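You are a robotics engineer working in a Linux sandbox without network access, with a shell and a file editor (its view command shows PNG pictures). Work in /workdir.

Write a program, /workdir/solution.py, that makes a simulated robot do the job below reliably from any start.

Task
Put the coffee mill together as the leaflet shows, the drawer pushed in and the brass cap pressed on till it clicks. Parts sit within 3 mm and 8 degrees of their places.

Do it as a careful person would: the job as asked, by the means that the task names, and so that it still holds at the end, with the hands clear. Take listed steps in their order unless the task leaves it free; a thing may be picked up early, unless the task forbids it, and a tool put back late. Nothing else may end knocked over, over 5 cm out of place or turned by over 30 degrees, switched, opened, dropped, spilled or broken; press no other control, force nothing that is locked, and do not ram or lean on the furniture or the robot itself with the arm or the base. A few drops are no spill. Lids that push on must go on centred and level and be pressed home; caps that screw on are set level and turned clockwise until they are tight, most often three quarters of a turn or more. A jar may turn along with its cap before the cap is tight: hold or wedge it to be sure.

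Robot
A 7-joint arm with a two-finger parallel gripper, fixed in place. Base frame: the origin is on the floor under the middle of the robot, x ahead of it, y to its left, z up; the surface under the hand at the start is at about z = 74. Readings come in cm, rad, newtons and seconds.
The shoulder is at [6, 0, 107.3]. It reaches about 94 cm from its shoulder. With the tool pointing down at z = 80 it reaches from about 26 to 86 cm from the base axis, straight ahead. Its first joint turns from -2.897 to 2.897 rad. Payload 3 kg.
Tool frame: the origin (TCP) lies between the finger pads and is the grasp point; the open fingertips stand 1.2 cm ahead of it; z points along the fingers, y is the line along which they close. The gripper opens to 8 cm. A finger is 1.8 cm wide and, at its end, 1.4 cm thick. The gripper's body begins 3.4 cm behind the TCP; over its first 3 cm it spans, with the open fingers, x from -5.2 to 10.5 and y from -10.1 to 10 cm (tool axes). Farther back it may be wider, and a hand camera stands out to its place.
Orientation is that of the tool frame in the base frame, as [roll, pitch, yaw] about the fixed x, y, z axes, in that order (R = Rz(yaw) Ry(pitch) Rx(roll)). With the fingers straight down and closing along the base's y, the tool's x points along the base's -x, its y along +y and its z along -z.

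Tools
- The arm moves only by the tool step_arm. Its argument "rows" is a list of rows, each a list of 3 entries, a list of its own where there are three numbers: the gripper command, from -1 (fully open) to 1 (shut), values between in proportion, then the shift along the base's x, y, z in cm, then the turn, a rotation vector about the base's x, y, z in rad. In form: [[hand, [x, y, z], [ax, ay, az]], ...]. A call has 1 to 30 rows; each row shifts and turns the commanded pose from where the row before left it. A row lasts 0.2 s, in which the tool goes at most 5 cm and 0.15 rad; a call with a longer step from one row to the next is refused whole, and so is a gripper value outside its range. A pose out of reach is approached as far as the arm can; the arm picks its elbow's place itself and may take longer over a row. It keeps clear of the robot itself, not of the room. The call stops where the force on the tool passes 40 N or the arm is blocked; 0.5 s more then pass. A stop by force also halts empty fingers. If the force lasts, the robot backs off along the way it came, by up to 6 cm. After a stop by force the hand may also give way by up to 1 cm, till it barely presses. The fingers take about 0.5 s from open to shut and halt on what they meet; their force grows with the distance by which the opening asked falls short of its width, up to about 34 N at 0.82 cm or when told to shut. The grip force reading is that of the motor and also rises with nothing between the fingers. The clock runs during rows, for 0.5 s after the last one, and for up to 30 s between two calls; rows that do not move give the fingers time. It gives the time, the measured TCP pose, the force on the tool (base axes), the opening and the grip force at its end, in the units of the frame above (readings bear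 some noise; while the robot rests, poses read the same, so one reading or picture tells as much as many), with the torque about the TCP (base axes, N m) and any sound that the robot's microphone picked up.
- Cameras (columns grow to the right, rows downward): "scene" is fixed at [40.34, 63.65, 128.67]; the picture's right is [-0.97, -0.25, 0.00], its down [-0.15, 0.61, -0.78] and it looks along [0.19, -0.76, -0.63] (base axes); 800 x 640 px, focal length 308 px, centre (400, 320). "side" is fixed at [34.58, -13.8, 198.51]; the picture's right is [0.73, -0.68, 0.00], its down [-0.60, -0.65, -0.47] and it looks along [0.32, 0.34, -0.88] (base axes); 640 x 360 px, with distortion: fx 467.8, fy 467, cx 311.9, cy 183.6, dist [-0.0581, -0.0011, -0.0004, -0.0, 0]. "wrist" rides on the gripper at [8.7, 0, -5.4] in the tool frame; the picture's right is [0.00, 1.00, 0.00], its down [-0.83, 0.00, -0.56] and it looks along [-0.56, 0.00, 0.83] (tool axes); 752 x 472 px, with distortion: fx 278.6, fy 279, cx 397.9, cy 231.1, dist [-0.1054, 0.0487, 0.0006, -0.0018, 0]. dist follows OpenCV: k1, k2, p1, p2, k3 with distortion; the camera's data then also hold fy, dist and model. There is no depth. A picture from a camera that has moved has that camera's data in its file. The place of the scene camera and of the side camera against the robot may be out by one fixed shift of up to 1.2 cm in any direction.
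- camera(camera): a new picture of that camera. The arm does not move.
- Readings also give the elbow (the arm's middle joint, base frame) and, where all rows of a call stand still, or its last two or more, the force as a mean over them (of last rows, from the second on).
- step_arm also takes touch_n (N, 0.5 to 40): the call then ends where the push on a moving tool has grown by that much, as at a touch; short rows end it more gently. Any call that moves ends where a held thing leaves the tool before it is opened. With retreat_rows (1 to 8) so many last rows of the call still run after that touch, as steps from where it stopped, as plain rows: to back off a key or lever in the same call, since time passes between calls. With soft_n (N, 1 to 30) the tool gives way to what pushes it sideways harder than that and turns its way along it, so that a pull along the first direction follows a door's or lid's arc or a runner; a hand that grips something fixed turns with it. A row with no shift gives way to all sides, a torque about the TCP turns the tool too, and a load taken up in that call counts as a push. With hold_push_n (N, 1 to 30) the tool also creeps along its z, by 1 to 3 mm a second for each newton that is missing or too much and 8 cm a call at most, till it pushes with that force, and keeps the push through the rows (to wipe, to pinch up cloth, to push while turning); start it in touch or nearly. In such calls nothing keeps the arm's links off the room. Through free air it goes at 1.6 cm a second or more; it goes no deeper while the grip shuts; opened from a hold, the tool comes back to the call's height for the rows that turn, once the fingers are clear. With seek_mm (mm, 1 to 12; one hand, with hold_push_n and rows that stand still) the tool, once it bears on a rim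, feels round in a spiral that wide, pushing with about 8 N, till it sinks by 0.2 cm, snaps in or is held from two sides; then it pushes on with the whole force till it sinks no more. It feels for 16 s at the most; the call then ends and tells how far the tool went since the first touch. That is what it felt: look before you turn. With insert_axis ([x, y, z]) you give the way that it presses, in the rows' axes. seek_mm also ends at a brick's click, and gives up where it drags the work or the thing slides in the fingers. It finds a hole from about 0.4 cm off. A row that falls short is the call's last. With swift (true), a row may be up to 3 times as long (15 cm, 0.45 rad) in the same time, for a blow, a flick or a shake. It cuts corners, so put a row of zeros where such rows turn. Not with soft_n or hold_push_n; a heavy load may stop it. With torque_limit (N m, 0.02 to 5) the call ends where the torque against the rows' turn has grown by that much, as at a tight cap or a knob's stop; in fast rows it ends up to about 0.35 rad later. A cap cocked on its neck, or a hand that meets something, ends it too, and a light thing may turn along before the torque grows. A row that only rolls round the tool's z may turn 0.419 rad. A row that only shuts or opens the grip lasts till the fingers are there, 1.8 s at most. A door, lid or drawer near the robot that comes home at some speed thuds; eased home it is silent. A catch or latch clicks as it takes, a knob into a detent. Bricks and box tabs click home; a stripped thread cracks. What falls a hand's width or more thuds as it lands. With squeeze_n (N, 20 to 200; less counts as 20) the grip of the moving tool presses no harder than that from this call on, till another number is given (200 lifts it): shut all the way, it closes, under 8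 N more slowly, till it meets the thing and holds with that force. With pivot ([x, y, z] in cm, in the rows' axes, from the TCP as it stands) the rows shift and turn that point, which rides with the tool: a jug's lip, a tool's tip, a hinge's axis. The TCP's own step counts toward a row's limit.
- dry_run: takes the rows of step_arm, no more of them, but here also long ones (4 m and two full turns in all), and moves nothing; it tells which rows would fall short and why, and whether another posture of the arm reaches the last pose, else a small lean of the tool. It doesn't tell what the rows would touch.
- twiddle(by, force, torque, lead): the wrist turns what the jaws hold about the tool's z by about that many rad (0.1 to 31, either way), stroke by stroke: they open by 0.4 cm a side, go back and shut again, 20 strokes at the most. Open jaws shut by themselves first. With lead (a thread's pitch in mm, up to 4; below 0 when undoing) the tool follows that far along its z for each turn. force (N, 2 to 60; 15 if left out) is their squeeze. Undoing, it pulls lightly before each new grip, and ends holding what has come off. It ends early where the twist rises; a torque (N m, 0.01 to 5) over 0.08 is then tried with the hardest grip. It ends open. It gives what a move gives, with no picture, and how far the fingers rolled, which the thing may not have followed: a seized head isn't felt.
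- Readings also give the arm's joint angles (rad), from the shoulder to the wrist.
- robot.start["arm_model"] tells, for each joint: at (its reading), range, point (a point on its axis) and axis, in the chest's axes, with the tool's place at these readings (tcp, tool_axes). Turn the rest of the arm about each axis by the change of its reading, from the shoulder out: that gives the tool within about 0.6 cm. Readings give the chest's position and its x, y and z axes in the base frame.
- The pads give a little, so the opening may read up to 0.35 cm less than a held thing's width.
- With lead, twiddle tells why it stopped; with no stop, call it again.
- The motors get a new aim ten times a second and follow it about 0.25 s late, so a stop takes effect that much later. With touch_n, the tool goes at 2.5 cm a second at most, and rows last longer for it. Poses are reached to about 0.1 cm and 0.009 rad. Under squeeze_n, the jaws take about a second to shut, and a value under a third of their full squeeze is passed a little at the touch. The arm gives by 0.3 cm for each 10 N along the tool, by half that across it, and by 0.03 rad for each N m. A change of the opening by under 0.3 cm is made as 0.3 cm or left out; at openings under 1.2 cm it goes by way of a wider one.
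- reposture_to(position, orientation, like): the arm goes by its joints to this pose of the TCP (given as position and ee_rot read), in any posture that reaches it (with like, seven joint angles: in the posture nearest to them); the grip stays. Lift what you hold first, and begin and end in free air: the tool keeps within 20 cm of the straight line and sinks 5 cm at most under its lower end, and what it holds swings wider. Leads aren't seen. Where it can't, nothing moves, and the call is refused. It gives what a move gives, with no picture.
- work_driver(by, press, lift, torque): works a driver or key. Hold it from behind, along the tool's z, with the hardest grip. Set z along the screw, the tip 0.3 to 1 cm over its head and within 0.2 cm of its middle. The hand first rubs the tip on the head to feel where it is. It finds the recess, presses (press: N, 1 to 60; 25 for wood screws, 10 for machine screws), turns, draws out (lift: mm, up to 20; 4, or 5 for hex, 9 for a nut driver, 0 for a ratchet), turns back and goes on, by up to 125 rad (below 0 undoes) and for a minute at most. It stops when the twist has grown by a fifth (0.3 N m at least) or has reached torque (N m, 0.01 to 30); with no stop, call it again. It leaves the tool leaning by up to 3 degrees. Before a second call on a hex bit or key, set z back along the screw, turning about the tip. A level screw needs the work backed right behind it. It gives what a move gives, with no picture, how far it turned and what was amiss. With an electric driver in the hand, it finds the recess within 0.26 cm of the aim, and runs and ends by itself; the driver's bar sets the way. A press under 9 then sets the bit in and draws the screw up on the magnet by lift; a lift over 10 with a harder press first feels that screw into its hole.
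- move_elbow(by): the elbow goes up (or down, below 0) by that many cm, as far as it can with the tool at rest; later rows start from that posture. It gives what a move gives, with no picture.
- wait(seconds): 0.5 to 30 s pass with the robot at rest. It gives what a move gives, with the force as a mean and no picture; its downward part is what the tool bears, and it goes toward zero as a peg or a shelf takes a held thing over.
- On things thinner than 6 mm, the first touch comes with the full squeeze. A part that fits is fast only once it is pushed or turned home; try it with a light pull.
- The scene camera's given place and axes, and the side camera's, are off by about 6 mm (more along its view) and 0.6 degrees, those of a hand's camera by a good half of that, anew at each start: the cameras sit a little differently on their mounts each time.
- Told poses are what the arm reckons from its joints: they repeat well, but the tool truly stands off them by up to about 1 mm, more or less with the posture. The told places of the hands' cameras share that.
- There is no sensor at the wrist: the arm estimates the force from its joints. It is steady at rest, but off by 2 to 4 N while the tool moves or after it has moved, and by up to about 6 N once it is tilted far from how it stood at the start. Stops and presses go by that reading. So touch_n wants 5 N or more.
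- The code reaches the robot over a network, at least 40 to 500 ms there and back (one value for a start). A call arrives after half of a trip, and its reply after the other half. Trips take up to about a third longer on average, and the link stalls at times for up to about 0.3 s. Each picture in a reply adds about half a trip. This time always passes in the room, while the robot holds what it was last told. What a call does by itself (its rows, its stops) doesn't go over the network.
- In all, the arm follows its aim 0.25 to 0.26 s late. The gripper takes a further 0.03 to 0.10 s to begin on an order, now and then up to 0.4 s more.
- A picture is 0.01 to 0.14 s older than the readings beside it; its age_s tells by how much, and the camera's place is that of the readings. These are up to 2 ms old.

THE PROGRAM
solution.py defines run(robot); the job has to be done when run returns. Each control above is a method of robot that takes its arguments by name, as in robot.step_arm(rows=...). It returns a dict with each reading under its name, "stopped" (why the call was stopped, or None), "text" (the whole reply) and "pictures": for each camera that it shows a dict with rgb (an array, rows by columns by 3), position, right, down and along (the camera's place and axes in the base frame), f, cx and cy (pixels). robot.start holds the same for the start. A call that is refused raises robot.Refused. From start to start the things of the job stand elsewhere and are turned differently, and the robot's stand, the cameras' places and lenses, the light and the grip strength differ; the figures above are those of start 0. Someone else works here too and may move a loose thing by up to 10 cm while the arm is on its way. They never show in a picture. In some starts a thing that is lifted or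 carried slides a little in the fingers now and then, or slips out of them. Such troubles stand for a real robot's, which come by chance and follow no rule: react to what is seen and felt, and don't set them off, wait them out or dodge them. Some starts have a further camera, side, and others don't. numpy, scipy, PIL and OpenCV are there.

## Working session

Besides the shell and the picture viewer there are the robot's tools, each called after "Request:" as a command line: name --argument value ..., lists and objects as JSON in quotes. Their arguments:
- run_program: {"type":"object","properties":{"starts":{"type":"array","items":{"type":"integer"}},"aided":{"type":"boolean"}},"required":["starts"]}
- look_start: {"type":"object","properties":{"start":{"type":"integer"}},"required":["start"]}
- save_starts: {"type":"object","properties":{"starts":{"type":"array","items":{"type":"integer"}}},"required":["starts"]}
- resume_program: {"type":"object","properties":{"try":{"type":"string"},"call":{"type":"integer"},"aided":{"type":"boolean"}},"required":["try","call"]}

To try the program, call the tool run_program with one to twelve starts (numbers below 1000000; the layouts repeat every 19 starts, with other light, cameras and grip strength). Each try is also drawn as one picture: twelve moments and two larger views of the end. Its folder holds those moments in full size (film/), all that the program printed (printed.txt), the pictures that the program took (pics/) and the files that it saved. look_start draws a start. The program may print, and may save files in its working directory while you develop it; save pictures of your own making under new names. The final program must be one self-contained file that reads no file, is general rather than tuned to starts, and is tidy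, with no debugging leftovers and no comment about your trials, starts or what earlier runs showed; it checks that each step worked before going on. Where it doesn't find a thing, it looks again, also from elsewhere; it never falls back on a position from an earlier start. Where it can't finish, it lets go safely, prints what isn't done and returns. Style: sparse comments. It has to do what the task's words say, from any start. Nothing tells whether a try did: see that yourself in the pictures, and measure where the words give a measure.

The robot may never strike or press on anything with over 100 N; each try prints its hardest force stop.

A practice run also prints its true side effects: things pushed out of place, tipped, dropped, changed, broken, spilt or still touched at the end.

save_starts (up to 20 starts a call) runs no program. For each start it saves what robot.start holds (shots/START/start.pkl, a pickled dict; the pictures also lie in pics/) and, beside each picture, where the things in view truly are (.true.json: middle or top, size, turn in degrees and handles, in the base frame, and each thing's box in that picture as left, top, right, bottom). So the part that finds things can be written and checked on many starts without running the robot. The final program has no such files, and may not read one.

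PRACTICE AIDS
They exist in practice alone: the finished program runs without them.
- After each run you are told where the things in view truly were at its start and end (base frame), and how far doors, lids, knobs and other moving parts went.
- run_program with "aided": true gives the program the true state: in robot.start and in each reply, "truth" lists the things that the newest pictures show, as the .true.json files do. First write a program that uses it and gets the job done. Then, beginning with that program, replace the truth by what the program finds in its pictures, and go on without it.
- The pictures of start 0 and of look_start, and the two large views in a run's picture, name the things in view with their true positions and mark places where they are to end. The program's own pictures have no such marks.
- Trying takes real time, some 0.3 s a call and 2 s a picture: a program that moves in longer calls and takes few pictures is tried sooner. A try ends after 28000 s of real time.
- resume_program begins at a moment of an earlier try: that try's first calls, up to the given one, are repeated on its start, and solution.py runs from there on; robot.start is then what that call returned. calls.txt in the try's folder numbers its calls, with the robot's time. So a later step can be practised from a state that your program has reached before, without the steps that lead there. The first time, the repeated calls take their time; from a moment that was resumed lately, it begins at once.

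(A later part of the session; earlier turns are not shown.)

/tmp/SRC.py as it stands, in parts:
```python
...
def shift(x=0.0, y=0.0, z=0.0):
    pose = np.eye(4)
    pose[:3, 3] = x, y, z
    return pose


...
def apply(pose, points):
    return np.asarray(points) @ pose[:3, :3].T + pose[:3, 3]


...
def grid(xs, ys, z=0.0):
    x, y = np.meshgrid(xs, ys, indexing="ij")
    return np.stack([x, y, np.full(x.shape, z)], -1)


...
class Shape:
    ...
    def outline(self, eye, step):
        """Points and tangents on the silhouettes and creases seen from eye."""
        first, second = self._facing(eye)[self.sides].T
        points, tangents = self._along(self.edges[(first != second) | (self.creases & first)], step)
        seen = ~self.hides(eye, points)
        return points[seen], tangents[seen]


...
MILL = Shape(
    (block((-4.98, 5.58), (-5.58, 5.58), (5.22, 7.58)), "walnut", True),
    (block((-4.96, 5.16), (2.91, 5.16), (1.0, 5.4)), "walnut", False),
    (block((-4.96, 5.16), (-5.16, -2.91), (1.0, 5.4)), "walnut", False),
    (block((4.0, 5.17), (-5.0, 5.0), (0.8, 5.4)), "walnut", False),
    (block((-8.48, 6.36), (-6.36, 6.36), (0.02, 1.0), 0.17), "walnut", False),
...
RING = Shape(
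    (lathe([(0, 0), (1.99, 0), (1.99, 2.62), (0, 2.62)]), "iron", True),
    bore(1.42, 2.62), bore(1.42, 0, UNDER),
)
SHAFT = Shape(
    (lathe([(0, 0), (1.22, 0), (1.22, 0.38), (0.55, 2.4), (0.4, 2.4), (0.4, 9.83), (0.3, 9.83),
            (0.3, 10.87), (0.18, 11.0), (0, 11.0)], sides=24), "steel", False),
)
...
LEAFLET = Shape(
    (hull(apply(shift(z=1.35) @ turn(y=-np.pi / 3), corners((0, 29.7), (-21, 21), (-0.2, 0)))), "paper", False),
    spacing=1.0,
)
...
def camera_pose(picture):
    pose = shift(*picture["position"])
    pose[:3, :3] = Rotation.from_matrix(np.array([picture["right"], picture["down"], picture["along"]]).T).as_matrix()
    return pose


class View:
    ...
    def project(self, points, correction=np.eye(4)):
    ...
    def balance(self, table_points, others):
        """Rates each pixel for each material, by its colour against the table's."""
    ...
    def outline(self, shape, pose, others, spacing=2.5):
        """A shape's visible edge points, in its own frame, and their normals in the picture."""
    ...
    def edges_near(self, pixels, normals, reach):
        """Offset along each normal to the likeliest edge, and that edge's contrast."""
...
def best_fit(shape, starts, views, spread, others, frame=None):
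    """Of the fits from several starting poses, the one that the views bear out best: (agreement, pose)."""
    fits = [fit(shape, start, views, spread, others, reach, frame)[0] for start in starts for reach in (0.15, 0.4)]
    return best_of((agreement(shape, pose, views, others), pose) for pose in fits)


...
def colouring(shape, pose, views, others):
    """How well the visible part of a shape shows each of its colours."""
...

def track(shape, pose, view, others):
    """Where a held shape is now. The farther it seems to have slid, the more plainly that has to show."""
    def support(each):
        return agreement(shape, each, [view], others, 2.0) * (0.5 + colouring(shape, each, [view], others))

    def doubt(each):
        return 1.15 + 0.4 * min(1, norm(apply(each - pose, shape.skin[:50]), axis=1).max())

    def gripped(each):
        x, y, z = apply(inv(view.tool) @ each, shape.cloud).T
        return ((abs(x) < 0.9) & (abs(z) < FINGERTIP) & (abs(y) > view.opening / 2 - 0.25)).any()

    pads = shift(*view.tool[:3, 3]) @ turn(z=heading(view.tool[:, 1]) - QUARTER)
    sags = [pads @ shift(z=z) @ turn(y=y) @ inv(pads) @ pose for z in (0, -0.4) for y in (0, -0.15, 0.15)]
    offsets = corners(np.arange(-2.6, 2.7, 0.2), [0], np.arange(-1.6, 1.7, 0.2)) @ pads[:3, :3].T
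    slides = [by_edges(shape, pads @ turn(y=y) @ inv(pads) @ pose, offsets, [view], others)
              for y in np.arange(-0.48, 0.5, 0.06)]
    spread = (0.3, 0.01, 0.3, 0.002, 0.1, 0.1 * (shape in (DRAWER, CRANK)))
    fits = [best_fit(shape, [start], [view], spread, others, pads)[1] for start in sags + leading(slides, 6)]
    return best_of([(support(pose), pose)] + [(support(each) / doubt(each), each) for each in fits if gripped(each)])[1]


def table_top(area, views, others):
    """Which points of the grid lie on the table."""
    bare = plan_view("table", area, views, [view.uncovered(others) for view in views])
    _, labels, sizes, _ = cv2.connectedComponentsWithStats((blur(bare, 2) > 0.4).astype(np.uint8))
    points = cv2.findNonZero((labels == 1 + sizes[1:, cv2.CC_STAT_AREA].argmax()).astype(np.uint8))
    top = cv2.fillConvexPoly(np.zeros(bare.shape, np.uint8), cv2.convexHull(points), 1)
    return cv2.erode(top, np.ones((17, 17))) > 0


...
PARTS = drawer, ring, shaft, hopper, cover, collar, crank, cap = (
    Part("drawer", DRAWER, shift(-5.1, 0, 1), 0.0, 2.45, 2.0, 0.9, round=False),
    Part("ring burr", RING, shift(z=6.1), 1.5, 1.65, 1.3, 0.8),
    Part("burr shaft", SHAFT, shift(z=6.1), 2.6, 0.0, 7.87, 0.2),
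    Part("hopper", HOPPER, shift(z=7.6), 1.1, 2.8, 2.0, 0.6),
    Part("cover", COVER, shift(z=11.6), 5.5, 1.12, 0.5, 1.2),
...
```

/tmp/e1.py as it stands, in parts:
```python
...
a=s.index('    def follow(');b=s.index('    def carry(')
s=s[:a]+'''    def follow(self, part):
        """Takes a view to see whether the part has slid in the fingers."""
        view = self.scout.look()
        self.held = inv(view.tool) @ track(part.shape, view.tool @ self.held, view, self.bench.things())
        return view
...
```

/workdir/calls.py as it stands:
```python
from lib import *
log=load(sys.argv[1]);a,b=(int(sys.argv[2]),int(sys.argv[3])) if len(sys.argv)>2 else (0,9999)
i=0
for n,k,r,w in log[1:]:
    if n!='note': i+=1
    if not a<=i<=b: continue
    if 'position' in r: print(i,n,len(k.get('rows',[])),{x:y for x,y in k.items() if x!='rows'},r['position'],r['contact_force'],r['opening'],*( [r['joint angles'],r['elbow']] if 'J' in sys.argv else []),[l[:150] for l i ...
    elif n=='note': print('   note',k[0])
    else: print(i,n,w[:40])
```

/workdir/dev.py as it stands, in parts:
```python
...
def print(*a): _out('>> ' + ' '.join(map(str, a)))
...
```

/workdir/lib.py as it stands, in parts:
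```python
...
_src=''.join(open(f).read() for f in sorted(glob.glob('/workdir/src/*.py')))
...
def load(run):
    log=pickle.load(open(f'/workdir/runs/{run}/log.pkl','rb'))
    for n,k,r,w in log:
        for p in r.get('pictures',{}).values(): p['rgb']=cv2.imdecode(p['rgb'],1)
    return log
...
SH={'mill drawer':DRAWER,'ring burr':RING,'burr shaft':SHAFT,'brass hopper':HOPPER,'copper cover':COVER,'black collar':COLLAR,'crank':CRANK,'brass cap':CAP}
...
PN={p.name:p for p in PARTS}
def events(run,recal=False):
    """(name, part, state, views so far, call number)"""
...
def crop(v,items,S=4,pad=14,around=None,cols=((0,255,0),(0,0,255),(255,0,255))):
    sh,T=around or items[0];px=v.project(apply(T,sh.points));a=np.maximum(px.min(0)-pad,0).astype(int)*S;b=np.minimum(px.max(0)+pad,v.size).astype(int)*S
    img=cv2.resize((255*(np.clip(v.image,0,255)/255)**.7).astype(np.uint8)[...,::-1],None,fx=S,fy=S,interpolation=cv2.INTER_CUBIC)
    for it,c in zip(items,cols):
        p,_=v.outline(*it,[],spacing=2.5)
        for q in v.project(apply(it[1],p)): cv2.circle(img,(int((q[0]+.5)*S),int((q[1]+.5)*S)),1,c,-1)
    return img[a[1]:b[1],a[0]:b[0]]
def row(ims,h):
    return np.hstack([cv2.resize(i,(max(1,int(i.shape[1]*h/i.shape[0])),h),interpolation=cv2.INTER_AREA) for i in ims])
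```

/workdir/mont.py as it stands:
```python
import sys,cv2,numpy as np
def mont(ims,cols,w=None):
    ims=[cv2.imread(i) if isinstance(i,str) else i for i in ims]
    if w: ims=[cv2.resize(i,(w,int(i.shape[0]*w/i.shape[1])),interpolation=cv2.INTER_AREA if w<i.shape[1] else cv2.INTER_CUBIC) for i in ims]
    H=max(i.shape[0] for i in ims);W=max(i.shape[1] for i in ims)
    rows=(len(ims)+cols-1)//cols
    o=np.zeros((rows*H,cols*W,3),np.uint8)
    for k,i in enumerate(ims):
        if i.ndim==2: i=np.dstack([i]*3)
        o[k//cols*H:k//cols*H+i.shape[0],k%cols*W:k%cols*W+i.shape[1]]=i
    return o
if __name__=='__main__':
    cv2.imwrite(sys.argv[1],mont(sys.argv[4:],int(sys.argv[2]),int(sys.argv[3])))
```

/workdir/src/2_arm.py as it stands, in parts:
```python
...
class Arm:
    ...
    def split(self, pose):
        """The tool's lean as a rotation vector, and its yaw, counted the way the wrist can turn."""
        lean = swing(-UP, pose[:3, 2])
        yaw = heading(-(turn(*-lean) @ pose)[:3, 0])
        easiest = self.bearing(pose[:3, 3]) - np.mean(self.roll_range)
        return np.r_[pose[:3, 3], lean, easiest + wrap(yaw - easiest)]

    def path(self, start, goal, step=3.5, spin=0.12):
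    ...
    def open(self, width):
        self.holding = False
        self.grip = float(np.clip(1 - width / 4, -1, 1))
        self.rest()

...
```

Request:
run_program --starts '[1003,1010,1011,1012,1013,1014,1015,1016,1017,1018]' --aided true

```text
start 1003: the program ran to its end; ended at 826 s after 415 calls; force stops 0; side effects: none; picture: runs/032_start1003/film.png
truly, at the start (base frame, cm): mill drawer middle [52.7, 53.3, 76.0], turned 102.0 degrees; ring burr middle [72.9, 42.3, 75.3], turned 80.0 degrees; burr shaft middle [42.2, 42.2, 79.5], turned -57.0 degrees; brass hopper middle [83.6, 8.5, 76.3], turned -57.0 degrees; copper cover middle [53.3, 15.9, 75.0], turned 53.0 degrees; black collar middle [83.3, 22.1, 74.6], turned 23.0 degrees; crank middle [69.2, 30.0, 75.5], turned -60.0 degrees; brass cap middle [74.5, 21.3, 74.9], turned 8.0 degrees
truly, at the end (base frame, cm): mill drawer middle [55.5, 35.7, 77.0], turned -45.0 degrees; ring burr middle [56.9, 37.2, 81.4], turned 65.0 degrees; burr shaft middle [56.9, 37.3, 85.6], turned -45.0 degrees; brass hopper middle [56.9, 37.2, 83.9], turned -69.0 degrees; copper cover middle [56.9, 37.2, 86.6], turned 52.0 degrees; black collar middle [57.0, 37.3, 88.3], turned 25.0 degrees; crank middle [59.5, 34.7, 90.2], turned -45.0 degrees; brass cap middle [56.9, 37.2, 91.0], turned -145.0 degrees; leaflet middle [84.8, 54.3, 87.3], turned -52.0 degrees
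drawer | ring burr | burr shaft | hopper | cover | collar | crank | cap! | cap | coffee mill is put together. | cpu 118

start 1010: the program ran to its end; ended at 899 s after 427 calls; force stops 0; side effects: none; picture: runs/032_start1010/film.png
truly, at the start (base frame, cm): mill drawer middle [54.9, 4.9, 76.0], turned -6.0 degrees; ring burr middle [45.4, -27.2, 75.3], turned 9.0 degrees; burr shaft middle [57.4, -11.0, 79.5], turned -65.0 degrees; brass hopper middle [38.5, -39.2, 76.3], turned 179.0 degrees; copper cover middle [71.7, -28.6, 75.0], turned -59.0 degrees; black collar middle [65.7, -39.6, 74.6], turned 2.0 degrees; crank middle [54.8, -58.5, 75.5], turned 47.0 degrees; brass cap middle [45.0, -40.0, 74.9], turned 100.0 degrees
truly, at the end (base frame, cm): mill drawer middle [59.5, -24.0, 77.0], turned -90.0 degrees; ring burr middle [61.5, -24.0, 81.4], turned 3.0 degrees; burr shaft middle [61.6, -24.1, 85.6], turned -88.0 degrees; brass hopper middle [61.5, -24.0, 83.9], turned 170.0 degrees; copper cover middle [61.6, -24.1, 86.6], turned -67.0 degrees; black collar middle [61.6, -24.1, 88.3], turned 23.0 degrees; crank middle [61.7, -27.8, 90.2], turned -88.0 degrees; brass cap middle [61.6, -24.2, 91.0], turned 99.0 degrees; leaflet middle [88.0, -21.7, 87.3], turned -90.0 degrees
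drawer | ring burr | burr shaft | hopper | cover | collar | crank | cap | coffee mill is put together. | cpu 103

start 1011: the program ran to its end; ended at 858 s after 496 calls; force stops 0; side effects: none; picture: runs/032_start1011/film.png
truly, at the start (base frame, cm): mill drawer middle [53.5, 1.3, 76.0], turned -173.0 degrees; ring burr middle [68.6, -6.9, 75.3], turned -126.0 degrees; burr shaft middle [78.3, -4.3, 79.5], turned -103.0 degrees; brass hopper middle [77.4, -52.9, 76.3], turned 104.0 degrees; copper cover middle [52.7, -22.3, 75.0], turned 150.0 degrees; black collar middle [81.7, -13.7, 74.6], turned 10.0 degrees; crank middle [81.2, -21.5, 75.5], turned -79.0 degrees; brass cap middle [64.6, -28.5, 74.9], turned -38.0 degrees
truly, at the end (base frame, cm): mill drawer middle [69.5, -19.0, 77.0], turned -90.0 degrees; ring burr middle [71.5, -18.9, 81.4], turned -120.0 degrees; burr shaft middle [71.5, -18.8, 85.6], turned -91.0 degrees; brass hopper middle [71.5, -18.8, 83.9], turned 103.0 degrees; copper cover middle [71.5, -18.9, 86.6], turned 146.0 degrees; black collar middle [71.5, -18.9, 88.3], turned 13.0 degrees; crank middle [71.5, -22.4, 90.2], turned -91.0 degrees; brass cap middle [71.5, -18.9, 91.0], turned -37.0 degrees; leaflet middle [95.2, -13.3, 87.3], turned -91.0 degrees
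crank! | drawer | ring burr | burr shaft | hopper | cover | collar | crank | cap | coffee mill is put together. | cpu 193

start 1012: the program ran to its end; ended at 848 s after 393 calls; force stops 0; side effects: none; picture: runs/032_start1012/film.png
truly, at the start (base frame, cm): mill drawer middle [38.5, 3.5, 76.0], turned 121.0 degrees; ring burr middle [45.7, -7.0, 75.3], turned 86.0 degrees; burr shaft middle [58.4, 10.2, 79.5], turned -114.0 degrees; brass hopper middle [74.7, 1.4, 76.3], turned 39.0 degrees; copper cover middle [44.9, -23.3, 75.0], turned 106.0 degrees; black collar middle [63.2, -29.7, 74.6], turned -160.0 degrees; crank middle [50.5, -43.2, 75.5], turned 135.0 degrees; brass cap middle [71.9, -20.6, 74.9], turned -34.0 degrees
truly, at the end (base frame, cm): mill drawer middle [59.5, -9.0, 77.0], turned -90.0 degrees; ring burr middle [61.5, -9.0, 81.4], turned 102.0 degrees; brass hopper middle [61.5, -9.0, 83.9], turned -22.0 degrees; copper cover middle [61.6, -9.0, 86.6], turned 97.0 degrees; black collar middle [61.6, -8.9, 88.3], turned -157.0 degrees; crank middle [61.6, -12.6, 90.2], turned -89.0 degrees; brass cap middle [61.6, -9.0, 91.0], turned -32.0 degrees; leaflet middle [92.8, -10.2, 87.3], turned -95.0 degrees
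drawer | ring burr | burr shaft | hopper | cover | collar | crank! | crank! | crank | cap | coffee mill is put together. | cpu 181

start 1013: the program ran to its end; ended at 606 s after 284 calls; force stops 0; side effects: none; picture: runs/032_start1013/film.png
truly, at the start (base frame, cm): mill drawer middle [61.0, -0.8, 76.0], turned -19.0 degrees; ring burr middle [43.5, -2.2, 75.3], turned 21.0 degrees; burr shaft middle [51.5, -6.6, 79.5], turned -97.0 degrees; brass hopper middle [55.3, -43.1, 76.3], turned 49.0 degrees; copper cover middle [42.0, -62.1, 75.0], turned -69.0 degrees; black collar middle [47.3, -33.3, 74.6], turned 139.0 degrees; crank middle [42.1, -13.6, 75.5], turned 154.0 degrees; brass cap middle [56.4, -10.8, 74.9], turned -128.0 degrees
truly, at the end (base frame, cm): mill drawer middle [54.5, -24.0, 77.0], turned -90.0 degrees; ring burr middle [56.5, -23.9, 81.4], turned 23.0 degrees; burr shaft middle [56.6, -24.0, 85.6], turned -90.0 degrees; brass hopper middle [56.5, -24.0, 83.9], turned 49.0 degrees; copper cover middle [56.6, -24.0, 86.6], turned -52.0 degrees; black collar middle [56.6, -24.0, 88.3], turned 143.0 degrees; crank middle [56.6, -27.6, 90.2], turned -90.0 degrees; brass cap middle [56.6, -24.1, 91.0], turned -128.0 degrees; leaflet middle [88.0, -26.0, 87.3], turned -85.0 degrees
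drawer | ring burr | burr shaft | hopper | cover | collar | crank | cap | coffee mill is put together. | cpu 65

start 1014: the program ran to its end; ended at 1162 s after 534 calls; force stops 0; side effects: none; picture: runs/032_start1014/film.png
truly, at the start (base frame, cm): mill drawer middle [74.4, 7.0, 76.0], turned 72.0 degrees; ring burr middle [79.0, -11.3, 75.3], turned -123.0 degrees; burr shaft middle [53.6, -1.5, 79.5], turned -107.0 degrees; brass hopper middle [55.8, -37.4, 76.3], turned 16.0 degrees; copper cover middle [39.4, -14.4, 75.0], turned -169.0 degrees; black collar middle [53.3, -51.8, 74.6], turned 171.0 degrees; crank middle [51.8, -26.7, 75.5], turned -155.0 degrees; brass cap middle [65.5, -39.2, 74.9], turned 117.0 degrees
truly, at the end (base frame, cm): mill drawer middle [59.5, -14.0, 77.0], turned -90.0 degrees; ring burr middle [61.5, -14.0, 81.4], turned -125.0 degrees; brass hopper middle [61.5, -14.0, 83.9], turned 14.0 degrees; copper cover middle [61.5, -14.0, 86.6], turned -173.0 degrees; black collar middle [61.5, -14.0, 88.3], turned 167.0 degrees; crank middle [61.5, -17.6, 90.2], turned -90.0 degrees; brass cap middle [61.5, -14.0, 91.0], turned 71.0 degrees; leaflet middle [94.8, -16.6, 87.3], turned -87.0 degrees
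drawer | ring burr | burr shaft | hopper | cover | collar! | collar | crank! | crank | cap! | cap | coffee mill is put together. | cpu 249

start 1015: the program ran to its end; ended at 1182 s after 588 calls; force stops 0; side effects: none; picture: runs/032_start1015/film.png
truly, at the start (base frame, cm): mill drawer middle [25.7, 63.8, 76.0], turned 133.0 degrees; ring burr middle [24.4, 74.7, 75.3], turned 20.0 degrees; burr shaft middle [44.5, 59.4, 79.5], turned -79.0 degrees; brass hopper middle [59.2, 38.4, 76.3], turned 48.0 degrees; copper cover middle [28.3, 36.2, 75.0], turned 146.0 degrees; black collar middle [60.4, 47.5, 74.6], turned -85.0 degrees; crank middle [75.6, 36.4, 75.5], turned -60.0 degrees; brass cap middle [55.8, 56.3, 74.9], turned -50.0 degrees
truly, at the end (base frame, cm): mill drawer middle [44.9, 46.3, 77.0], turned -45.0 degrees; ring burr middle [46.3, 47.8, 81.4], turned 22.0 degrees; burr shaft middle [46.3, 47.8, 85.6], turned -104.0 degrees; brass hopper middle [46.3, 47.7, 83.9], turned 45.0 degrees; copper cover middle [46.3, 47.8, 86.6], turned 154.0 degrees; black collar middle [46.3, 47.8, 88.3], turned -93.0 degrees; crank middle [48.9, 45.3, 90.2], turned -44.0 degrees; brass cap middle [46.3, 47.8, 91.0], turned 91.0 degrees; leaflet middle [63.8, 68.0, 87.3], turned -42.0 degrees
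cover! | cap! | drawer! | drawer! | drawer | ring burr | burr shaft | hopper | cover! | cover | collar | crank | cap! | cap | coffee mill is put together. | cpu 338

start 1016: the program ran to its end; ended at 654 s after 358 calls; force stops 0; side effects: none; picture: runs/032_start1016/film.png
truly, at the start (base frame, cm): mill drawer middle [30.2, 46.4, 76.0], turned -161.0 degrees; ring burr middle [41.4, 69.5, 75.3], turned -19.0 degrees; burr shaft middle [52.5, 54.2, 79.5], turned -76.0 degrees; brass hopper middle [72.0, 36.4, 76.3], turned -129.0 degrees; copper cover middle [69.5, 24.5, 75.0], turned 165.0 degrees; black collar middle [73.0, 12.2, 74.6], turned 23.0 degrees; crank middle [72.8, 2.0, 75.5], turned 157.0 degrees; brass cap middle [78.3, 39.9, 74.9], turned 118.0 degrees
truly, at the end (base frame, cm): mill drawer middle [55.6, 35.7, 77.0], turned -45.0 degrees; ring burr middle [56.9, 37.1, 81.4], turned -19.0 degrees; burr shaft middle [57.0, 37.1, 85.6], turned -105.0 degrees; brass hopper middle [56.9, 37.1, 83.9], turned -121.0 degrees; copper cover middle [57.0, 37.1, 86.6], turned 156.0 degrees; black collar middle [57.0, 37.1, 88.3], turned 23.0 degrees; crank middle [59.6, 34.6, 90.2], turned -45.0 degrees; brass cap middle [57.1, 37.1, 91.0], turned 130.0 degrees; leaflet middle [75.6, 64.8, 87.3], turned -43.0 degrees
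drawer | ring burr | burr shaft | hopper | cover | collar | crank | cap | coffee mill is put together. | cpu 122

start 1017: the program ran to its end; ended at 683 s after 367 calls; force stops 0; side effects: none; picture: runs/032_start1017/film.png
truly, at the start (base frame, cm): mill drawer middle [56.1, 21.0, 76.0], turned -116.0 degrees; ring burr middle [70.0, 3.5, 75.3], turned -57.0 degrees; burr shaft middle [54.1, 9.3, 79.5], turned -118.0 degrees; brass hopper middle [60.0, -27.9, 76.3], turned 154.0 degrees; copper cover middle [49.9, -38.3, 75.0], turned 22.0 degrees; black collar middle [70.7, -22.6, 74.6], turned 123.0 degrees; crank middle [45.2, -6.2, 75.5], turned 146.0 degrees; brass cap middle [72.1, -15.9, 74.9], turned -136.0 degrees
truly, at the end (base frame, cm): mill drawer middle [59.5, -9.0, 77.0], turned -90.0 degrees; ring burr middle [61.6, -9.0, 81.4], turned -60.0 degrees; burr shaft middle [61.6, -9.0, 85.6], turned -149.0 degrees; brass hopper middle [61.6, -9.0, 83.9], turned 139.0 degrees; copper cover middle [61.7, -9.0, 86.6], turned 7.0 degrees; black collar middle [61.6, -9.0, 88.3], turned 130.0 degrees; crank middle [61.7, -12.7, 90.2], turned -89.0 degrees; brass cap middle [61.6, -9.1, 91.0], turned -138.0 degrees; leaflet middle [91.7, -21.1, 87.3], turned -98.0 degrees
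drawer | ring burr | burr shaft | hopper | cover | collar | crank | cap | coffee mill is put together. | cpu 114

start 1018: the program ran to its end; ended at 535 s after 318 calls; force stops 0; side effects: none; picture: runs/032_start1018/film.png
truly, at the start (base frame, cm): mill drawer middle [37.3, 47.0, 76.0], turned 155.0 degrees; ring burr middle [50.1, 14.6, 75.3], turned 1.0 degrees; burr shaft middle [60.4, 42.1, 79.5], turned -81.0 degrees; brass hopper middle [58.6, 16.5, 76.3], turned -127.0 degrees; copper cover middle [70.6, 14.8, 75.0], turned -61.0 degrees; black collar middle [44.9, 18.6, 74.6], turned 179.0 degrees; crank middle [71.1, 24.7, 75.5], turned 128.0 degrees; brass cap middle [67.4, 2.0, 74.9], turned -180.0 degrees
truly, at the end (base frame, cm): mill drawer middle [54.5, 31.0, 77.0], turned -90.0 degrees; ring burr middle [56.5, 31.0, 81.4], turned 2.0 degrees; burr shaft middle [56.6, 30.9, 85.6], turned -89.0 degrees; brass hopper middle [56.5, 30.9, 83.9], turned -122.0 degrees; copper cover middle [56.6, 30.9, 86.6], turned -52.0 degrees; black collar middle [56.6, 30.9, 88.3], turned 172.0 degrees; crank middle [56.7, 27.3, 90.2], turned -89.0 degrees; brass cap middle [56.6, 30.9, 91.0], turned -180.0 degrees; leaflet middle [88.7, 32.5, 87.3], turned -91.0 degrees
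drawer | ring burr | burr shaft | hopper | cover | collar | crank | cap | coffee mill is put together. | cpu 78
```

```bash
cd /workdir && cat src/*.py > solution.py; python summ.py 032 | sed 's/ i[3-6]:[-0-9.]* / /g'
```

```text
032_start1003 | (ring) | (crank) | (drawer) | drawer r.46 | ring r.52 | shaft r.48 | hopper r.35 | cover r.38 | collar r.42 | crank e5:0.01 r.47 | cap FIND(cap -1.3,-16.0,0.9/90)@310 | (cap) FIND(cap -6.1,-18.1,0.9/0)@349 | cap r.53 r.53 press
032_start1010 | (ring) | drawer r.48 | ring FIND(ring burr -21.7,0.3,1.3/0)@81 MISS@101 | ring r.54 | shaft i63:1.45 | shaft r.39 | hopper r.35 | cover SLID0.41@298 r.49 | collar r.42 | crank e5:0.10 r.45 | cap r.53 r.54 press
032_start1011 | (cover) FIND(cover -24.7,-4.0,1.1/0)@34 MISS@54 | (cover) | (crank) put_down!Dropped()@85 FIND(crank -1.1,-13.0,1.5/0)@86 | (collar) SLID0.16@122 | drawer r.50 | ring r.50 | shaft i63:1.53 SLID1.45@273 | shaft r.40 | hopper i15:-0.06 r.34 | cover r.38 | collar r.44 | crank SLID0.34@435 e5:-0.15 r.48 | cap r.56 r.54 press
032_start1012 | (ring) | drawer r.45 | ring r.53 | shaft r.43 | hopper r.26 FIND(hopper -0.0,-0.0,9.9/0)@165 | cover SLID0.49@205 r.31 | collar r.35 | crank FIND(crank -10.3,-29.4,1.5/0)@258 | crank FIND(crank -7.2,-18.7,1.5/0)@292 | crank e6:0.06 r.43 | cap r.54 r.54 press
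032_start1013 | drawer SLID0.81@39 r.50 | ring r.54 | shaft r.47 | hopper r.44 | cover SLID0.52@168 r.47 | collar r.40 | crank e3:0.04 r.48 | cap r.55 r.55 press
032_start1014 | (cover) FIND(cover -23.1,-7.1,1.1/0)@34 MISS@54 | drawer r.50 | ring r.53 | shaft r.45 | hopper r.37 | cover r.44 | collar FIND(collar -7.7,-35.5,0.6/0)@225 | collar r.43 | crank FIND(crank -9.6,-12.6,1.5/0)@287 | crank e5:0.03 r.45 | cap FIND(cap 17.1,1.5,0.9/90)@357 | (cap) FIND(cap 19.3,0.4,0.9/90)@390 MISS@411 | (cap) FIND(cap 3.0,21.0,0.9/90)@428 | (cap) FIND(cap 0.1,18.5,0.9/0)@467 | cap r.56 r.55 press
032_start1015 | (cover) put_down!Dropped()@34 FIND(cover -21.0,4.9,1.1/0)@35 | (cap) put_down!Dropped()@67 FIND(cap 12.1,-0.7,0.9/90)@68 | (cover) | (cap) FIND(cap -15.0,-11.9,0.9/90)@124 | drawer FIND(drawer -4.5,22.0,2.1/0)@158 | drawer FIND(drawer -5.2,18.5,2.1/0)@191 | drawer r.45 | ring r.52 | shaft r.43 | hopper r.37 | cover FIND(cover -12.1,5.2,1.0/0)@353 | cover r.40 | collar r.40 | crank e4:0.03 r.45 | (cap) FIND(cap -11.6,-15.2,0.9/0)@485 | cap FIND(cap -8.5,-11.4,0.9/0)@519 | cap r.55 r.53 press
032_start1016 FIND(cap 17.1,-13.2,0.9/0)@22 | (cap) | drawer r.49 | ring r.55 | shaft r.44 | hopper r.35 | cover r.44 | collar r.43 | crank FIND(crank -5.4,-38.8,1.5/0)@257 MISS@277 | crank e4:0.06 r.48 | cap r.55 r.55 press
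032_start1017 | (crank) SLID0.17@38 | drawer r.51 | ring r.51 | shaft r.42 | hopper r.43 | cover r.49 | collar r.48 | crank FIND(crank -24.2,-13.7,1.5/0)@232 MISS@252 | crank e4:-0.12 r.46 | crank e3:-0.02 r.49 | cap r.54 r.56 press
032_start1018 | (crank) | drawer r.46 | ring r.57 | shaft r.44 | hopper r.33 | cover r.38 | collar r.44 | crank e3:0.03 r.46 | cap i17:0.01 r.55 r.54 press
```

```bash
cd /workdir && grep -n "burr shaft" runs/032_start1010/trace.txt | grep -v "on_table\|locate" | cut -c1-150 | sed -n '1,7p;16,26p'; python calls.py 032_start1010 140 160 | cut -c1-170
```

```text
63:#130-130 next_move(burr shaft) -> (burr shaft [-0.00 -0.00 7.87|180.0 0.0 180.0] w0.80 o2.4 r0.0 [61.47 -24.10 80.14|-0.0 0.0 -15.1] True)
66:#130-139 pick(burr shaft [-0.00 -0.00 7.87|180.0 0.0 180.0] w0.80 o2.4 r0.0) -> True held [-0.02 0.04 7.85|-179.7 0.2 -179.9]
67:#143-144 follow(burr shaft) -> V held [-0.02 0.04 7.85|-179.7 0.2 -179.9] moved 0.00
70:#148-149 follow(burr shaft) -> V held [-0.02 0.04 7.85|-179.7 0.2 -179.9] moved 0.00
71:#153-154 follow(burr shaft) -> V held [-0.02 0.04 7.85|-179.7 0.2 -179.9] moved 0.00
72:#158-159 follow(burr shaft) -> V held [-0.02 0.04 7.85|-179.7 0.2 -179.9] moved 0.00
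73:#163-164 follow(burr shaft) -> V held [-0.02 0.04 7.85|-179.7 0.2 -179.9] moved 0.00
82:#206-207 follow(burr shaft) -> V held [-0.02 0.04 7.85|-179.7 0.2 -179.9] moved 0.00
83:#144-207 insert(burr shaft [61.49 -24.07 80.10|-0.0 0.0 -15.1] (-0.00 -0.00 -1.00) 2.90 0.35) -> False left 1.45
84:#211-212 follow(burr shaft) -> V held [-0.02 0.04 7.85|-179.7 0.2 -179.9] moved 0.00
85:#208-216 put_down(burr shaft [52.52 -9.05 74.00|0.0 -0.0 -15.0]) -> None
86:#208-216 put_back(burr shaft) -> None
90:#223-223 next_move(burr shaft) -> (burr shaft [-0.00 -0.00 7.87|180.0 -0.0 180.0] w0.80 o2.4 r0.0 [61.50 -24.10 80.11|-0.0 0.0 -15.1] True)
93:#223-233 pick(burr shaft [-0.00 -0.00 7.87|180.0 -0.0 180.0] w0.80 o2.4 r0.0) -> True held [-0.01 -0.03 7.94|179.8 -0.3 -179.8]
94:#237-238 follow(burr shaft) -> V held [-0.01 -0.03 7.94|179.8 -0.3 -179.8] moved 0.00
97:#242-243 follow(burr shaft) -> V held [-0.01 -0.03 7.94|179.8 -0.3 -179.8] moved 0.00
98:#238-243 insert(burr shaft [61.47 -24.05 80.12|-0.0 0.0 -15.1] (-0.00 -0.00 -1.00) 2.90 0.35) -> True left 0.17
101:#253-253 on_mill(burr shaft (V V) ..) -> (0.39 [61.51 -24.00 80.14|0.0 0.0 -0.1]) rel [-0.01 0.08 0.05|-0.0 0.0 0.0] agr 0.66 col 0.19
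140 step_arm 3 {'touch_n': 15} [57.47, -11.03, 83.31] [1.1, -0.7, 0.8] 0.79 [] move<carry<stack<handle<install<assemble
141 step_arm 11 {} [61.47, -24.11, 92.81] [0.3, -0.5, 2.2] 0.79 [] move<travel<go<carry<stack<handle<instal
142 step_arm 3 {'touch_n': 10} [61.48, -24.06, 91.78] [1.0, 1.2, 0.7] 0.79 [] move<go<carry<stack<handle<install<assem
143 step_arm 2 {} [61.48, -24.06, 91.8] [0.9, 1.2, 0.8] 0.79 ['mean force: [0.93, 1.21, 0.72]'] rest<aim<stack<handle<install<assemble<g
144 camera picture<look<follow<g<aim<stack<handle<i
   note follow
   note locate_mill
   note locate_shaft
145 step_arm 2 {'touch_n': 15} [61.43, -24.07, 90.85] [1.5, 0.4, 2.0] 0.79 [] move<settle<insert<g<stack<handle<instal
146 step_arm 1 {'touch_n': 15} [61.53, -24.06, 90.86] [0.4, 0.6, 1.4] 0.79 [] move<settle<insert<g<stack<handle<instal
147 step_arm 1 {'touch_n': 15} [61.48, -24.11, 90.88] [0.5, 1.5, 1.5] 0.79 [] move<settle<insert<g<stack<handle<instal
148 step_arm 27 {'touch_n': 6.0} [61.44, -24.1, 89.41] [-0.5, 0.0, 3.7] 0.79 ["stopped in row 16: the force on the tool changed by as much as was asked; the commanded pos
149 camera picture<look<follow<g<insert<g<stack<han
   note follow
150 step_arm 1 {'touch_n': 15} [61.46, -24.12, 89.62] [-0.8, 0.4, 1.6] 0.79 [] move<settle<insert<g<stack<handle<instal
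151 step_arm 1 {'touch_n': 15} [61.46, -23.94, 89.75] [0.0, -1.4, 0.7] 0.79 [] move<settle<insert<g<stack<handle<instal
152 step_arm 1 {'touch_n': 15} [61.38, -24.08, 89.65] [2.0, 0.8, 0.7] 0.79 [] move<settle<insert<g<stack<handle<instal
153 step_arm 17 {'touch_n': 6.0} [61.4, -24.09, 89.42] [-0.1, 0.4, 1.0] 0.79 ["stopped in row 6: the force on the tool changed by as much as was asked; the commanded pose
154 camera picture<look<follow<g<insert<g<stack<han
   note follow
155 step_arm 1 {'touch_n': 15} [61.54, -24.0, 89.64] [0.3, -0.8, 0.6] 0.79 [] move<settle<insert<g<stack<handle<instal
156 step_arm 1 {'touch_n': 15} [61.49, -23.96, 89.7] [0.4, -0.8, 0.8] 0.79 [] move<settle<insert<g<stack<handle<instal
157 step_arm 1 {'touch_n': 15} [61.51, -23.96, 89.63] [-0.2, -1.5, 0.9] 0.79 [] move<settle<insert<g<stack<handle<instal
158 step_arm 17 {'touch_n': 6.0} [61.51, -23.98, 89.41] [-0.8, -1.0, 1.7] 0.79 ["stopped in row 6: the force on the tool changed by as much as was asked; the commanded po
159 camera picture<look<follow<g<insert<g<stack<han
   note follow
160 step_arm 1 {'touch_n': 15} [61.57, -24.04, 89.6] [-0.8, 0.0, 0.1] 0.79 [] move<settle<insert<g<stack<handle<instal
```

```bash
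cd /workdir && python - <<'E'
import pickle,glob,numpy as np
for pat in ('025','032'):
    E=[]
    for d in sorted(glob.glob(f'/workdir/runs/{pat}*/log.pkl'))[:5]:
        last=None
        for n,k,r,w in pickle.load(open(d,'rb')):
            if n=='step_arm' and 'settle' in w and len(k['rows'])==1: E.append((np.linalg.norm(k['rows'][0][1]),np.linalg.norm(np.array(last)+k['rows'][0][1]-r['position'])))
            if 'position' in r: last=r['position']
    E=np.array(E);print(pat,len(E),np.percentile(E,[25,50,75,95],axis=0).round(3).T)
E
python - <<'E'
from lib import *
R=[]
for run,cs in (('032_start1010',(144,149,238,243)),('032_start1011',(205,210,273))):
    ev=events(run)
    for c in cs:
        n,p,st,V,i=min((e for e in ev if e[0]=='follow'),key=lambda e:abs(e[4]-c));v=V[-1]
        R.append(crop(v,[(SHAFT,v.tool@st['held']),(RING,st['poses']['ring burr'])],S=4,pad=30,around=(RING,st['poses']['ring burr']) if c!=273 else None));print(run,i,p,[(t['name'],t['centre'],t['yaw'],t.get('tilt')) for t in v.truth if 'burr' in t['name']])
    del ev
cv2.imwrite('v/a.png',mont([row([r],380) for r in R],4))
E
```

```text
025 203 [[0.052 0.074 0.106 0.898]
 [0.042 0.063 0.084 0.117]]
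032 305 [[0.057 0.075 0.103 0.274]
 [0.048 0.067 0.087 0.122]]
032_start1010 144 burr shaft [('ring burr', [61.5, -24.0, 81.4], 10.0, 0), ('burr shaft', [61.4, -24.0, 88.0], -68.0, 0)]
032_start1010 149 burr shaft [('ring burr', [61.5, -24.0, 81.4], 10.0, 0), ('burr shaft', [61.4, -24.0, 85.6], -68.0, 0)]
032_start1010 238 burr shaft [('ring burr', [61.4, -24.1, 81.4], 3.0, 0), ('burr shaft', [61.7, -24.0, 89.3], -65.0, 0)]
032_start1010 243 burr shaft [('ring burr', [61.5, -24.0, 81.4], 3.0, 0), ('burr shaft', [61.6, -24.0, 85.6], -65.0, 1)]
032_start1011 205 burr shaft [('ring burr', [71.5, -19.0, 81.4], -120.0, 0), ('burr shaft', [71.5, -19.0, 87.8], -102.0, 1)]
032_start1011 210 burr shaft [('ring burr', [71.5, -19.0, 81.4], -120.0, 0), ('burr shaft', [71.5, -19.0, 85.6], -102.0, 0)]
032_start1011 273 burr shaft [('ring burr', [71.4, -19.1, 81.4], -120.0, 0), ('burr shaft', [62.6, -4.0, 79.5], -101.0, 0)]
```

View /workdir/v/a.png

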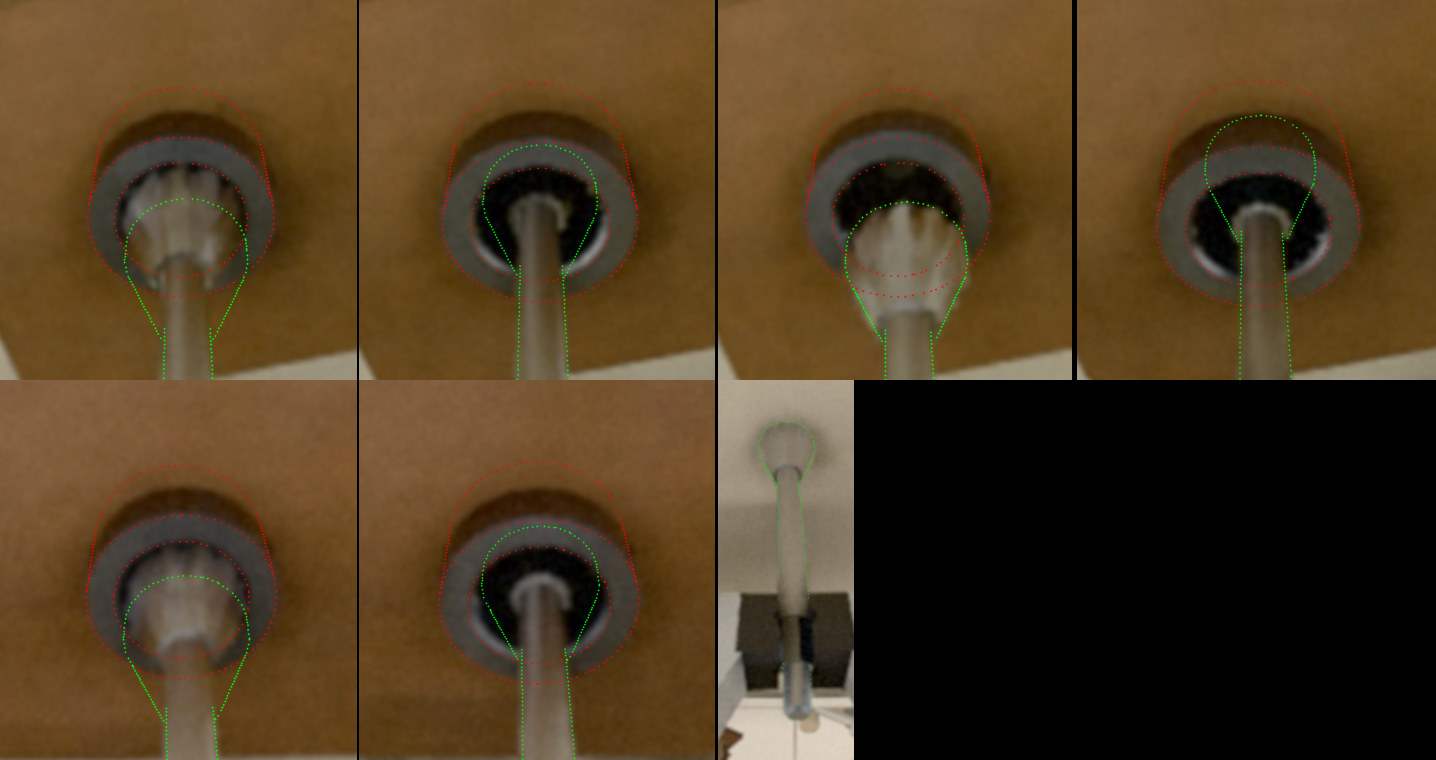

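```bash
cd /workdir && cat > mkfol.py <<'E'
from lib import *
os.makedirs('v/fol',exist_ok=True)
TN={next(p.name for p in PARTS if p.shape is s):n for n,s in SH.items()}
for pat in sys.argv[1:]:
  for d in sorted(glob.glob(f'runs/{pat}*/log.pkl')):
    run=d.split('/')[1];log=pickle.load(open(d,'rb'));i=-1;tt=None;cnt=0
    for n,k,r,w in log:
        if n=='note':
            if k[0]=='follow':
                tr=[t for t in e[3] or [] if t['name']==TN[k[1]]];cnt+=1
                if tr and cnt<=2: pickle.dump((k[1],k[2],e[:3],held,tr[0],where),open(f'v/fol/{k[1].split()[-1]}_{run}_{i:04d}.pkl','wb'))
            if k[0]=='pick': cnt=0
            if k[0] in('pick','follow'): held=k[2]['held']
            continue
        i+=1
        if 'position' in r: last=r
        if 'wrist' in r.get('pictures',{}):
            p=r['pictures']['wrist'];T=shift(*last['position']);T[:3,:3]=Rotation.from_euler('xyz',last['ee_rot']).as_matrix()
            if tt is None: tt=inv(camera_pose(p))@T
            e=(p,camera_pose(p)@tt,last['opening'],r.get('truth'));where=next((x for x in('aim','insert','put_down') if x in w),'')
E
python mkfol.py 024 025 026 027 028 029 032; ls v/fol | cut -d_ -f1 | uniq -c
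cat > tfol7.py <<'E'
from lib import *
import lib
src=lib._src[lib._src.index('def track('):lib._src.index('def table_top')]
src=src[:src.rindex('    return best_of')].replace('def track','def cands')+"    return [pose]+[e for e in fits if gripped(e)]\n"
exec(src)
def fcase(f):
    part,st,(p,tool,op),held,tr,where=pickle.load(open(f,'rb'));M=st['mill']
    v=View(dict(p,rgb=cv2.imdecode(p['rgb'],1)),st['mount'],tool,op);o=[(MILL,M),(LEAFLET,st['leaflet'])]+[(PN[k].shape,T) for k,T in st['poses'].items()]
    v.balance(apply(M, grid(np.arange(-28, 15, 1.5), np.arange(-44, 44, 1.5)).reshape(-1, 3)),o)
    return PN[part],v,tool@held,o,tr,where
if __name__=='__main__':
  k=int(sys.argv[1])
  for f in sorted(f for p in sys.argv[2:] for f in glob.glob(f'v/fol/{p}*.pkl'))[k::2]:
    if os.path.exists(f[:-3]+'res'): continue
    part,v,pose,o,tr,where=fcase(f);S=part.shape;R=[];P0=None
    for T in cands(S,pose,v,o):
        pts,nr=v.outline(S,T,o)
        if not len(pts): continue
        px=v.project(apply(T,pts));off,con=v.edges_near(px,nr,6)
        R.append(dict(T=T,px=px,off=off,con=con,col=colouring(S,T,[v],o),d=norm(apply(T-pose,S.skin[:50]),axis=1).max(),err=norm(apply(T,S.middle)-tr['centre'])))
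    pickle.dump((where,R),open(f[:-3]+'res','wb'))
E
export OMP_NUM_THREADS=1; for k in 0 1; do nohup sh -c "python tfol7.py $k shaft; python tfol7.py $k c h d b" > /tmp/t$k.txt 2>&1 & done; sleep 420; ls v/fol/*.res | wc -l; cat /tmp/t0.txt
```

```text
     49 burr
     44 cap
     43 collar
     44 cover
     45 crank
     52 drawer
     40 hopper
     45 shaft
362
```

```bash
cd /workdir && cat > tfol8.py <<'E'
import glob,pickle,numpy as np,sys
from scipy.spatial import KDTree
def hit(r): return (abs(r['off'])<2)&(r['con']>3)
def sup(r): return hit(r).sum()/(len(r['off'])+5)*(.5+r['col'])
def old(r,r0): return sup(r)/sup(r0)/(1.15+.4*min(1,r['d']))
def share(r,r0): return (KDTree(r0['px']).query(r['px'])[0]>3).mean()
def new(r,r0): return sup(r)/sup(r0)/(1.1+.5*share(r,r0))
tot=np.zeros(2)
for f in sorted(glob.glob('v/fol/*.res')):
    where,R=pickle.load(open(f,'rb'));r0=R[0]
    if len(R)<2: continue
    out=[]
    for fn in (old,new):
        b=max(R[1:],key=lambda r:fn(r,r0));out.append((b if fn(b,r0)>1 else r0,fn(b,r0),b))
    e=[o[0]['err'] for o in out];tot+=np.array(e)>.25
    b=out[1][2]
    if max(e)>.25 or (b['err']>.3 and out[1][1]>.93): print(f[6:-4].replace('_start','_'),where,'e0 %.2f best %.2f'%(r0['err'],min(r['err'] for r in R)),'| old %.2f new %.2f'%tuple(e),'| cand err %.2f d %.2f ratio %.2f sh %.2f m %.2f'%(b['err'],b['d'],sup(b)/sup(r0),share(b,r0),out[1][1]))
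print(tot)
E
python tfol8.py
```

```text
burr_024_8_0121 insert e0 0.05 best 0.05 | old 0.05 new 0.05 | cand err 1.01 d 1.15 ratio 1.16 sh 0.14 m 0.99
burr_032_1012_0090 aim e0 0.05 best 0.04 | old 0.05 new 0.05 | cand err 0.91 d 1.86 ratio 1.46 sh 0.80 m 0.97
burr_032_1012_0095 insert e0 0.04 best 0.04 | old 0.04 new 0.32 | cand err 0.32 d 0.34 ratio 1.11 sh 0.00 m 1.01
cap_032_1014_0502 aim e0 0.06 best 0.04 | old 0.06 new 0.06 | cand err 0.34 d 0.32 ratio 1.05 sh 0.00 m 0.95
cap_032_1018_0274 aim e0 0.17 best 0.17 | old 0.31 new 0.41 | cand err 0.41 d 0.27 ratio 1.34 sh 0.01 m 1.22
collar_032_1018_0217 insert e0 0.18 best 0.18 | old 0.18 new 0.40 | cand err 0.40 d 0.36 ratio 1.18 sh 0.01 m 1.07
crank_025_16_0272 insert e0 0.17 best 0.17 | old 0.17 new 0.26 | cand err 0.26 d 0.13 ratio 1.18 sh 0.00 m 1.07
crank_025_4_0091 put_down e0 0.15 best 0.15 | old 0.29 new 0.29 | cand err 0.29 d 0.64 ratio 1.89 sh 0.48 m 1.41
crank_027_11_0037 put_down e0 0.14 best 0.10 | old 0.14 new 0.14 | cand err 0.34 d 0.78 ratio 1.16 sh 0.12 m 1.00
crank_032_1003_0055 put_down e0 0.35 best 0.08 | old 0.35 new 0.08 | cand err 0.08 d 0.59 ratio 1.22 sh 0.10 m 1.06
crank_032_1010_0359 aim e0 0.34 best 0.08 | old 0.34 new 0.15 | cand err 0.15 d 0.66 ratio 1.30 sh 0.15 m 1.11
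crank_032_1010_0364 insert e0 0.29 best 0.05 | old 0.29 new 0.06 | cand err 0.06 d 0.58 ratio 1.27 sh 0.14 m 1.09
shaft_025_16_0152 aim e0 0.19 best 0.15 | old 0.19 new 0.19 | cand err 0.32 d 0.29 ratio 1.05 sh 0.00 m 0.95
shaft_027_11_0155 put_down e0 0.83 best 0.35 | old 0.53 new 0.53 | cand err 0.53 d 1.76 ratio 1.73 sh 0.42 m 1.32
shaft_032_1010_0144 aim e0 1.41 best 0.13 | old 1.41 new 0.83 | cand err 0.83 d 0.84 ratio 1.41 sh 0.51 m 1.04
shaft_032_1010_0149 insert e0 1.42 best 0.25 | old 1.42 new 0.71 | cand err 0.71 d 1.33 ratio 1.19 sh 0.16 m 1.00
shaft_032_1010_0238 aim e0 0.23 best 0.14 | old 0.23 new 0.23 | cand err 0.30 d 0.12 ratio 1.03 sh 0.00 m 0.94
shaft_032_1011_0205 aim e0 1.58 best 0.64 | old 1.58 new 1.52 | cand err 1.52 d 0.85 ratio 1.38 sh 0.41 m 1.06
shaft_032_1011_0210 insert e0 1.58 best 0.22 | old 1.58 new 1.58 | cand err 1.07 d 0.88 ratio 1.15 sh 0.12 m 0.99
shaft_032_1014_0134 aim e0 0.19 best 0.13 | old 0.19 new 0.19 | cand err 0.32 d 0.21 ratio 1.07 sh 0.00 m 0.97
shaft_032_1015_0301 insert e0 0.06 best 0.06 | old 0.06 new 0.06 | cand err 0.37 d 1.04 ratio 1.09 sh 0.09 m 0.95
shaft_032_1016_0146 aim e0 0.26 best 0.16 | old 0.26 new 0.26 | cand err 0.41 d 0.64 ratio 1.05 sh 0.01 m 0.95
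shaft_032_1016_0151 insert e0 0.20 best 0.20 | old 0.20 new 0.20 | cand err 0.50 d 1.00 ratio 1.13 sh 0.07 m 0.99
shaft_032_1018_0122 aim e0 0.15 best 0.12 | old 0.16 new 0.74 | cand err 0.74 d 1.01 ratio 1.30 sh 0.02 m 1.17
shaft_032_1018_0127 insert e0 0.18 best 0.12 | old 0.18 new 0.35 | cand err 0.35 d 0.56 ratio 1.17 sh 0.07 m 1.03
[11. 13.]
```

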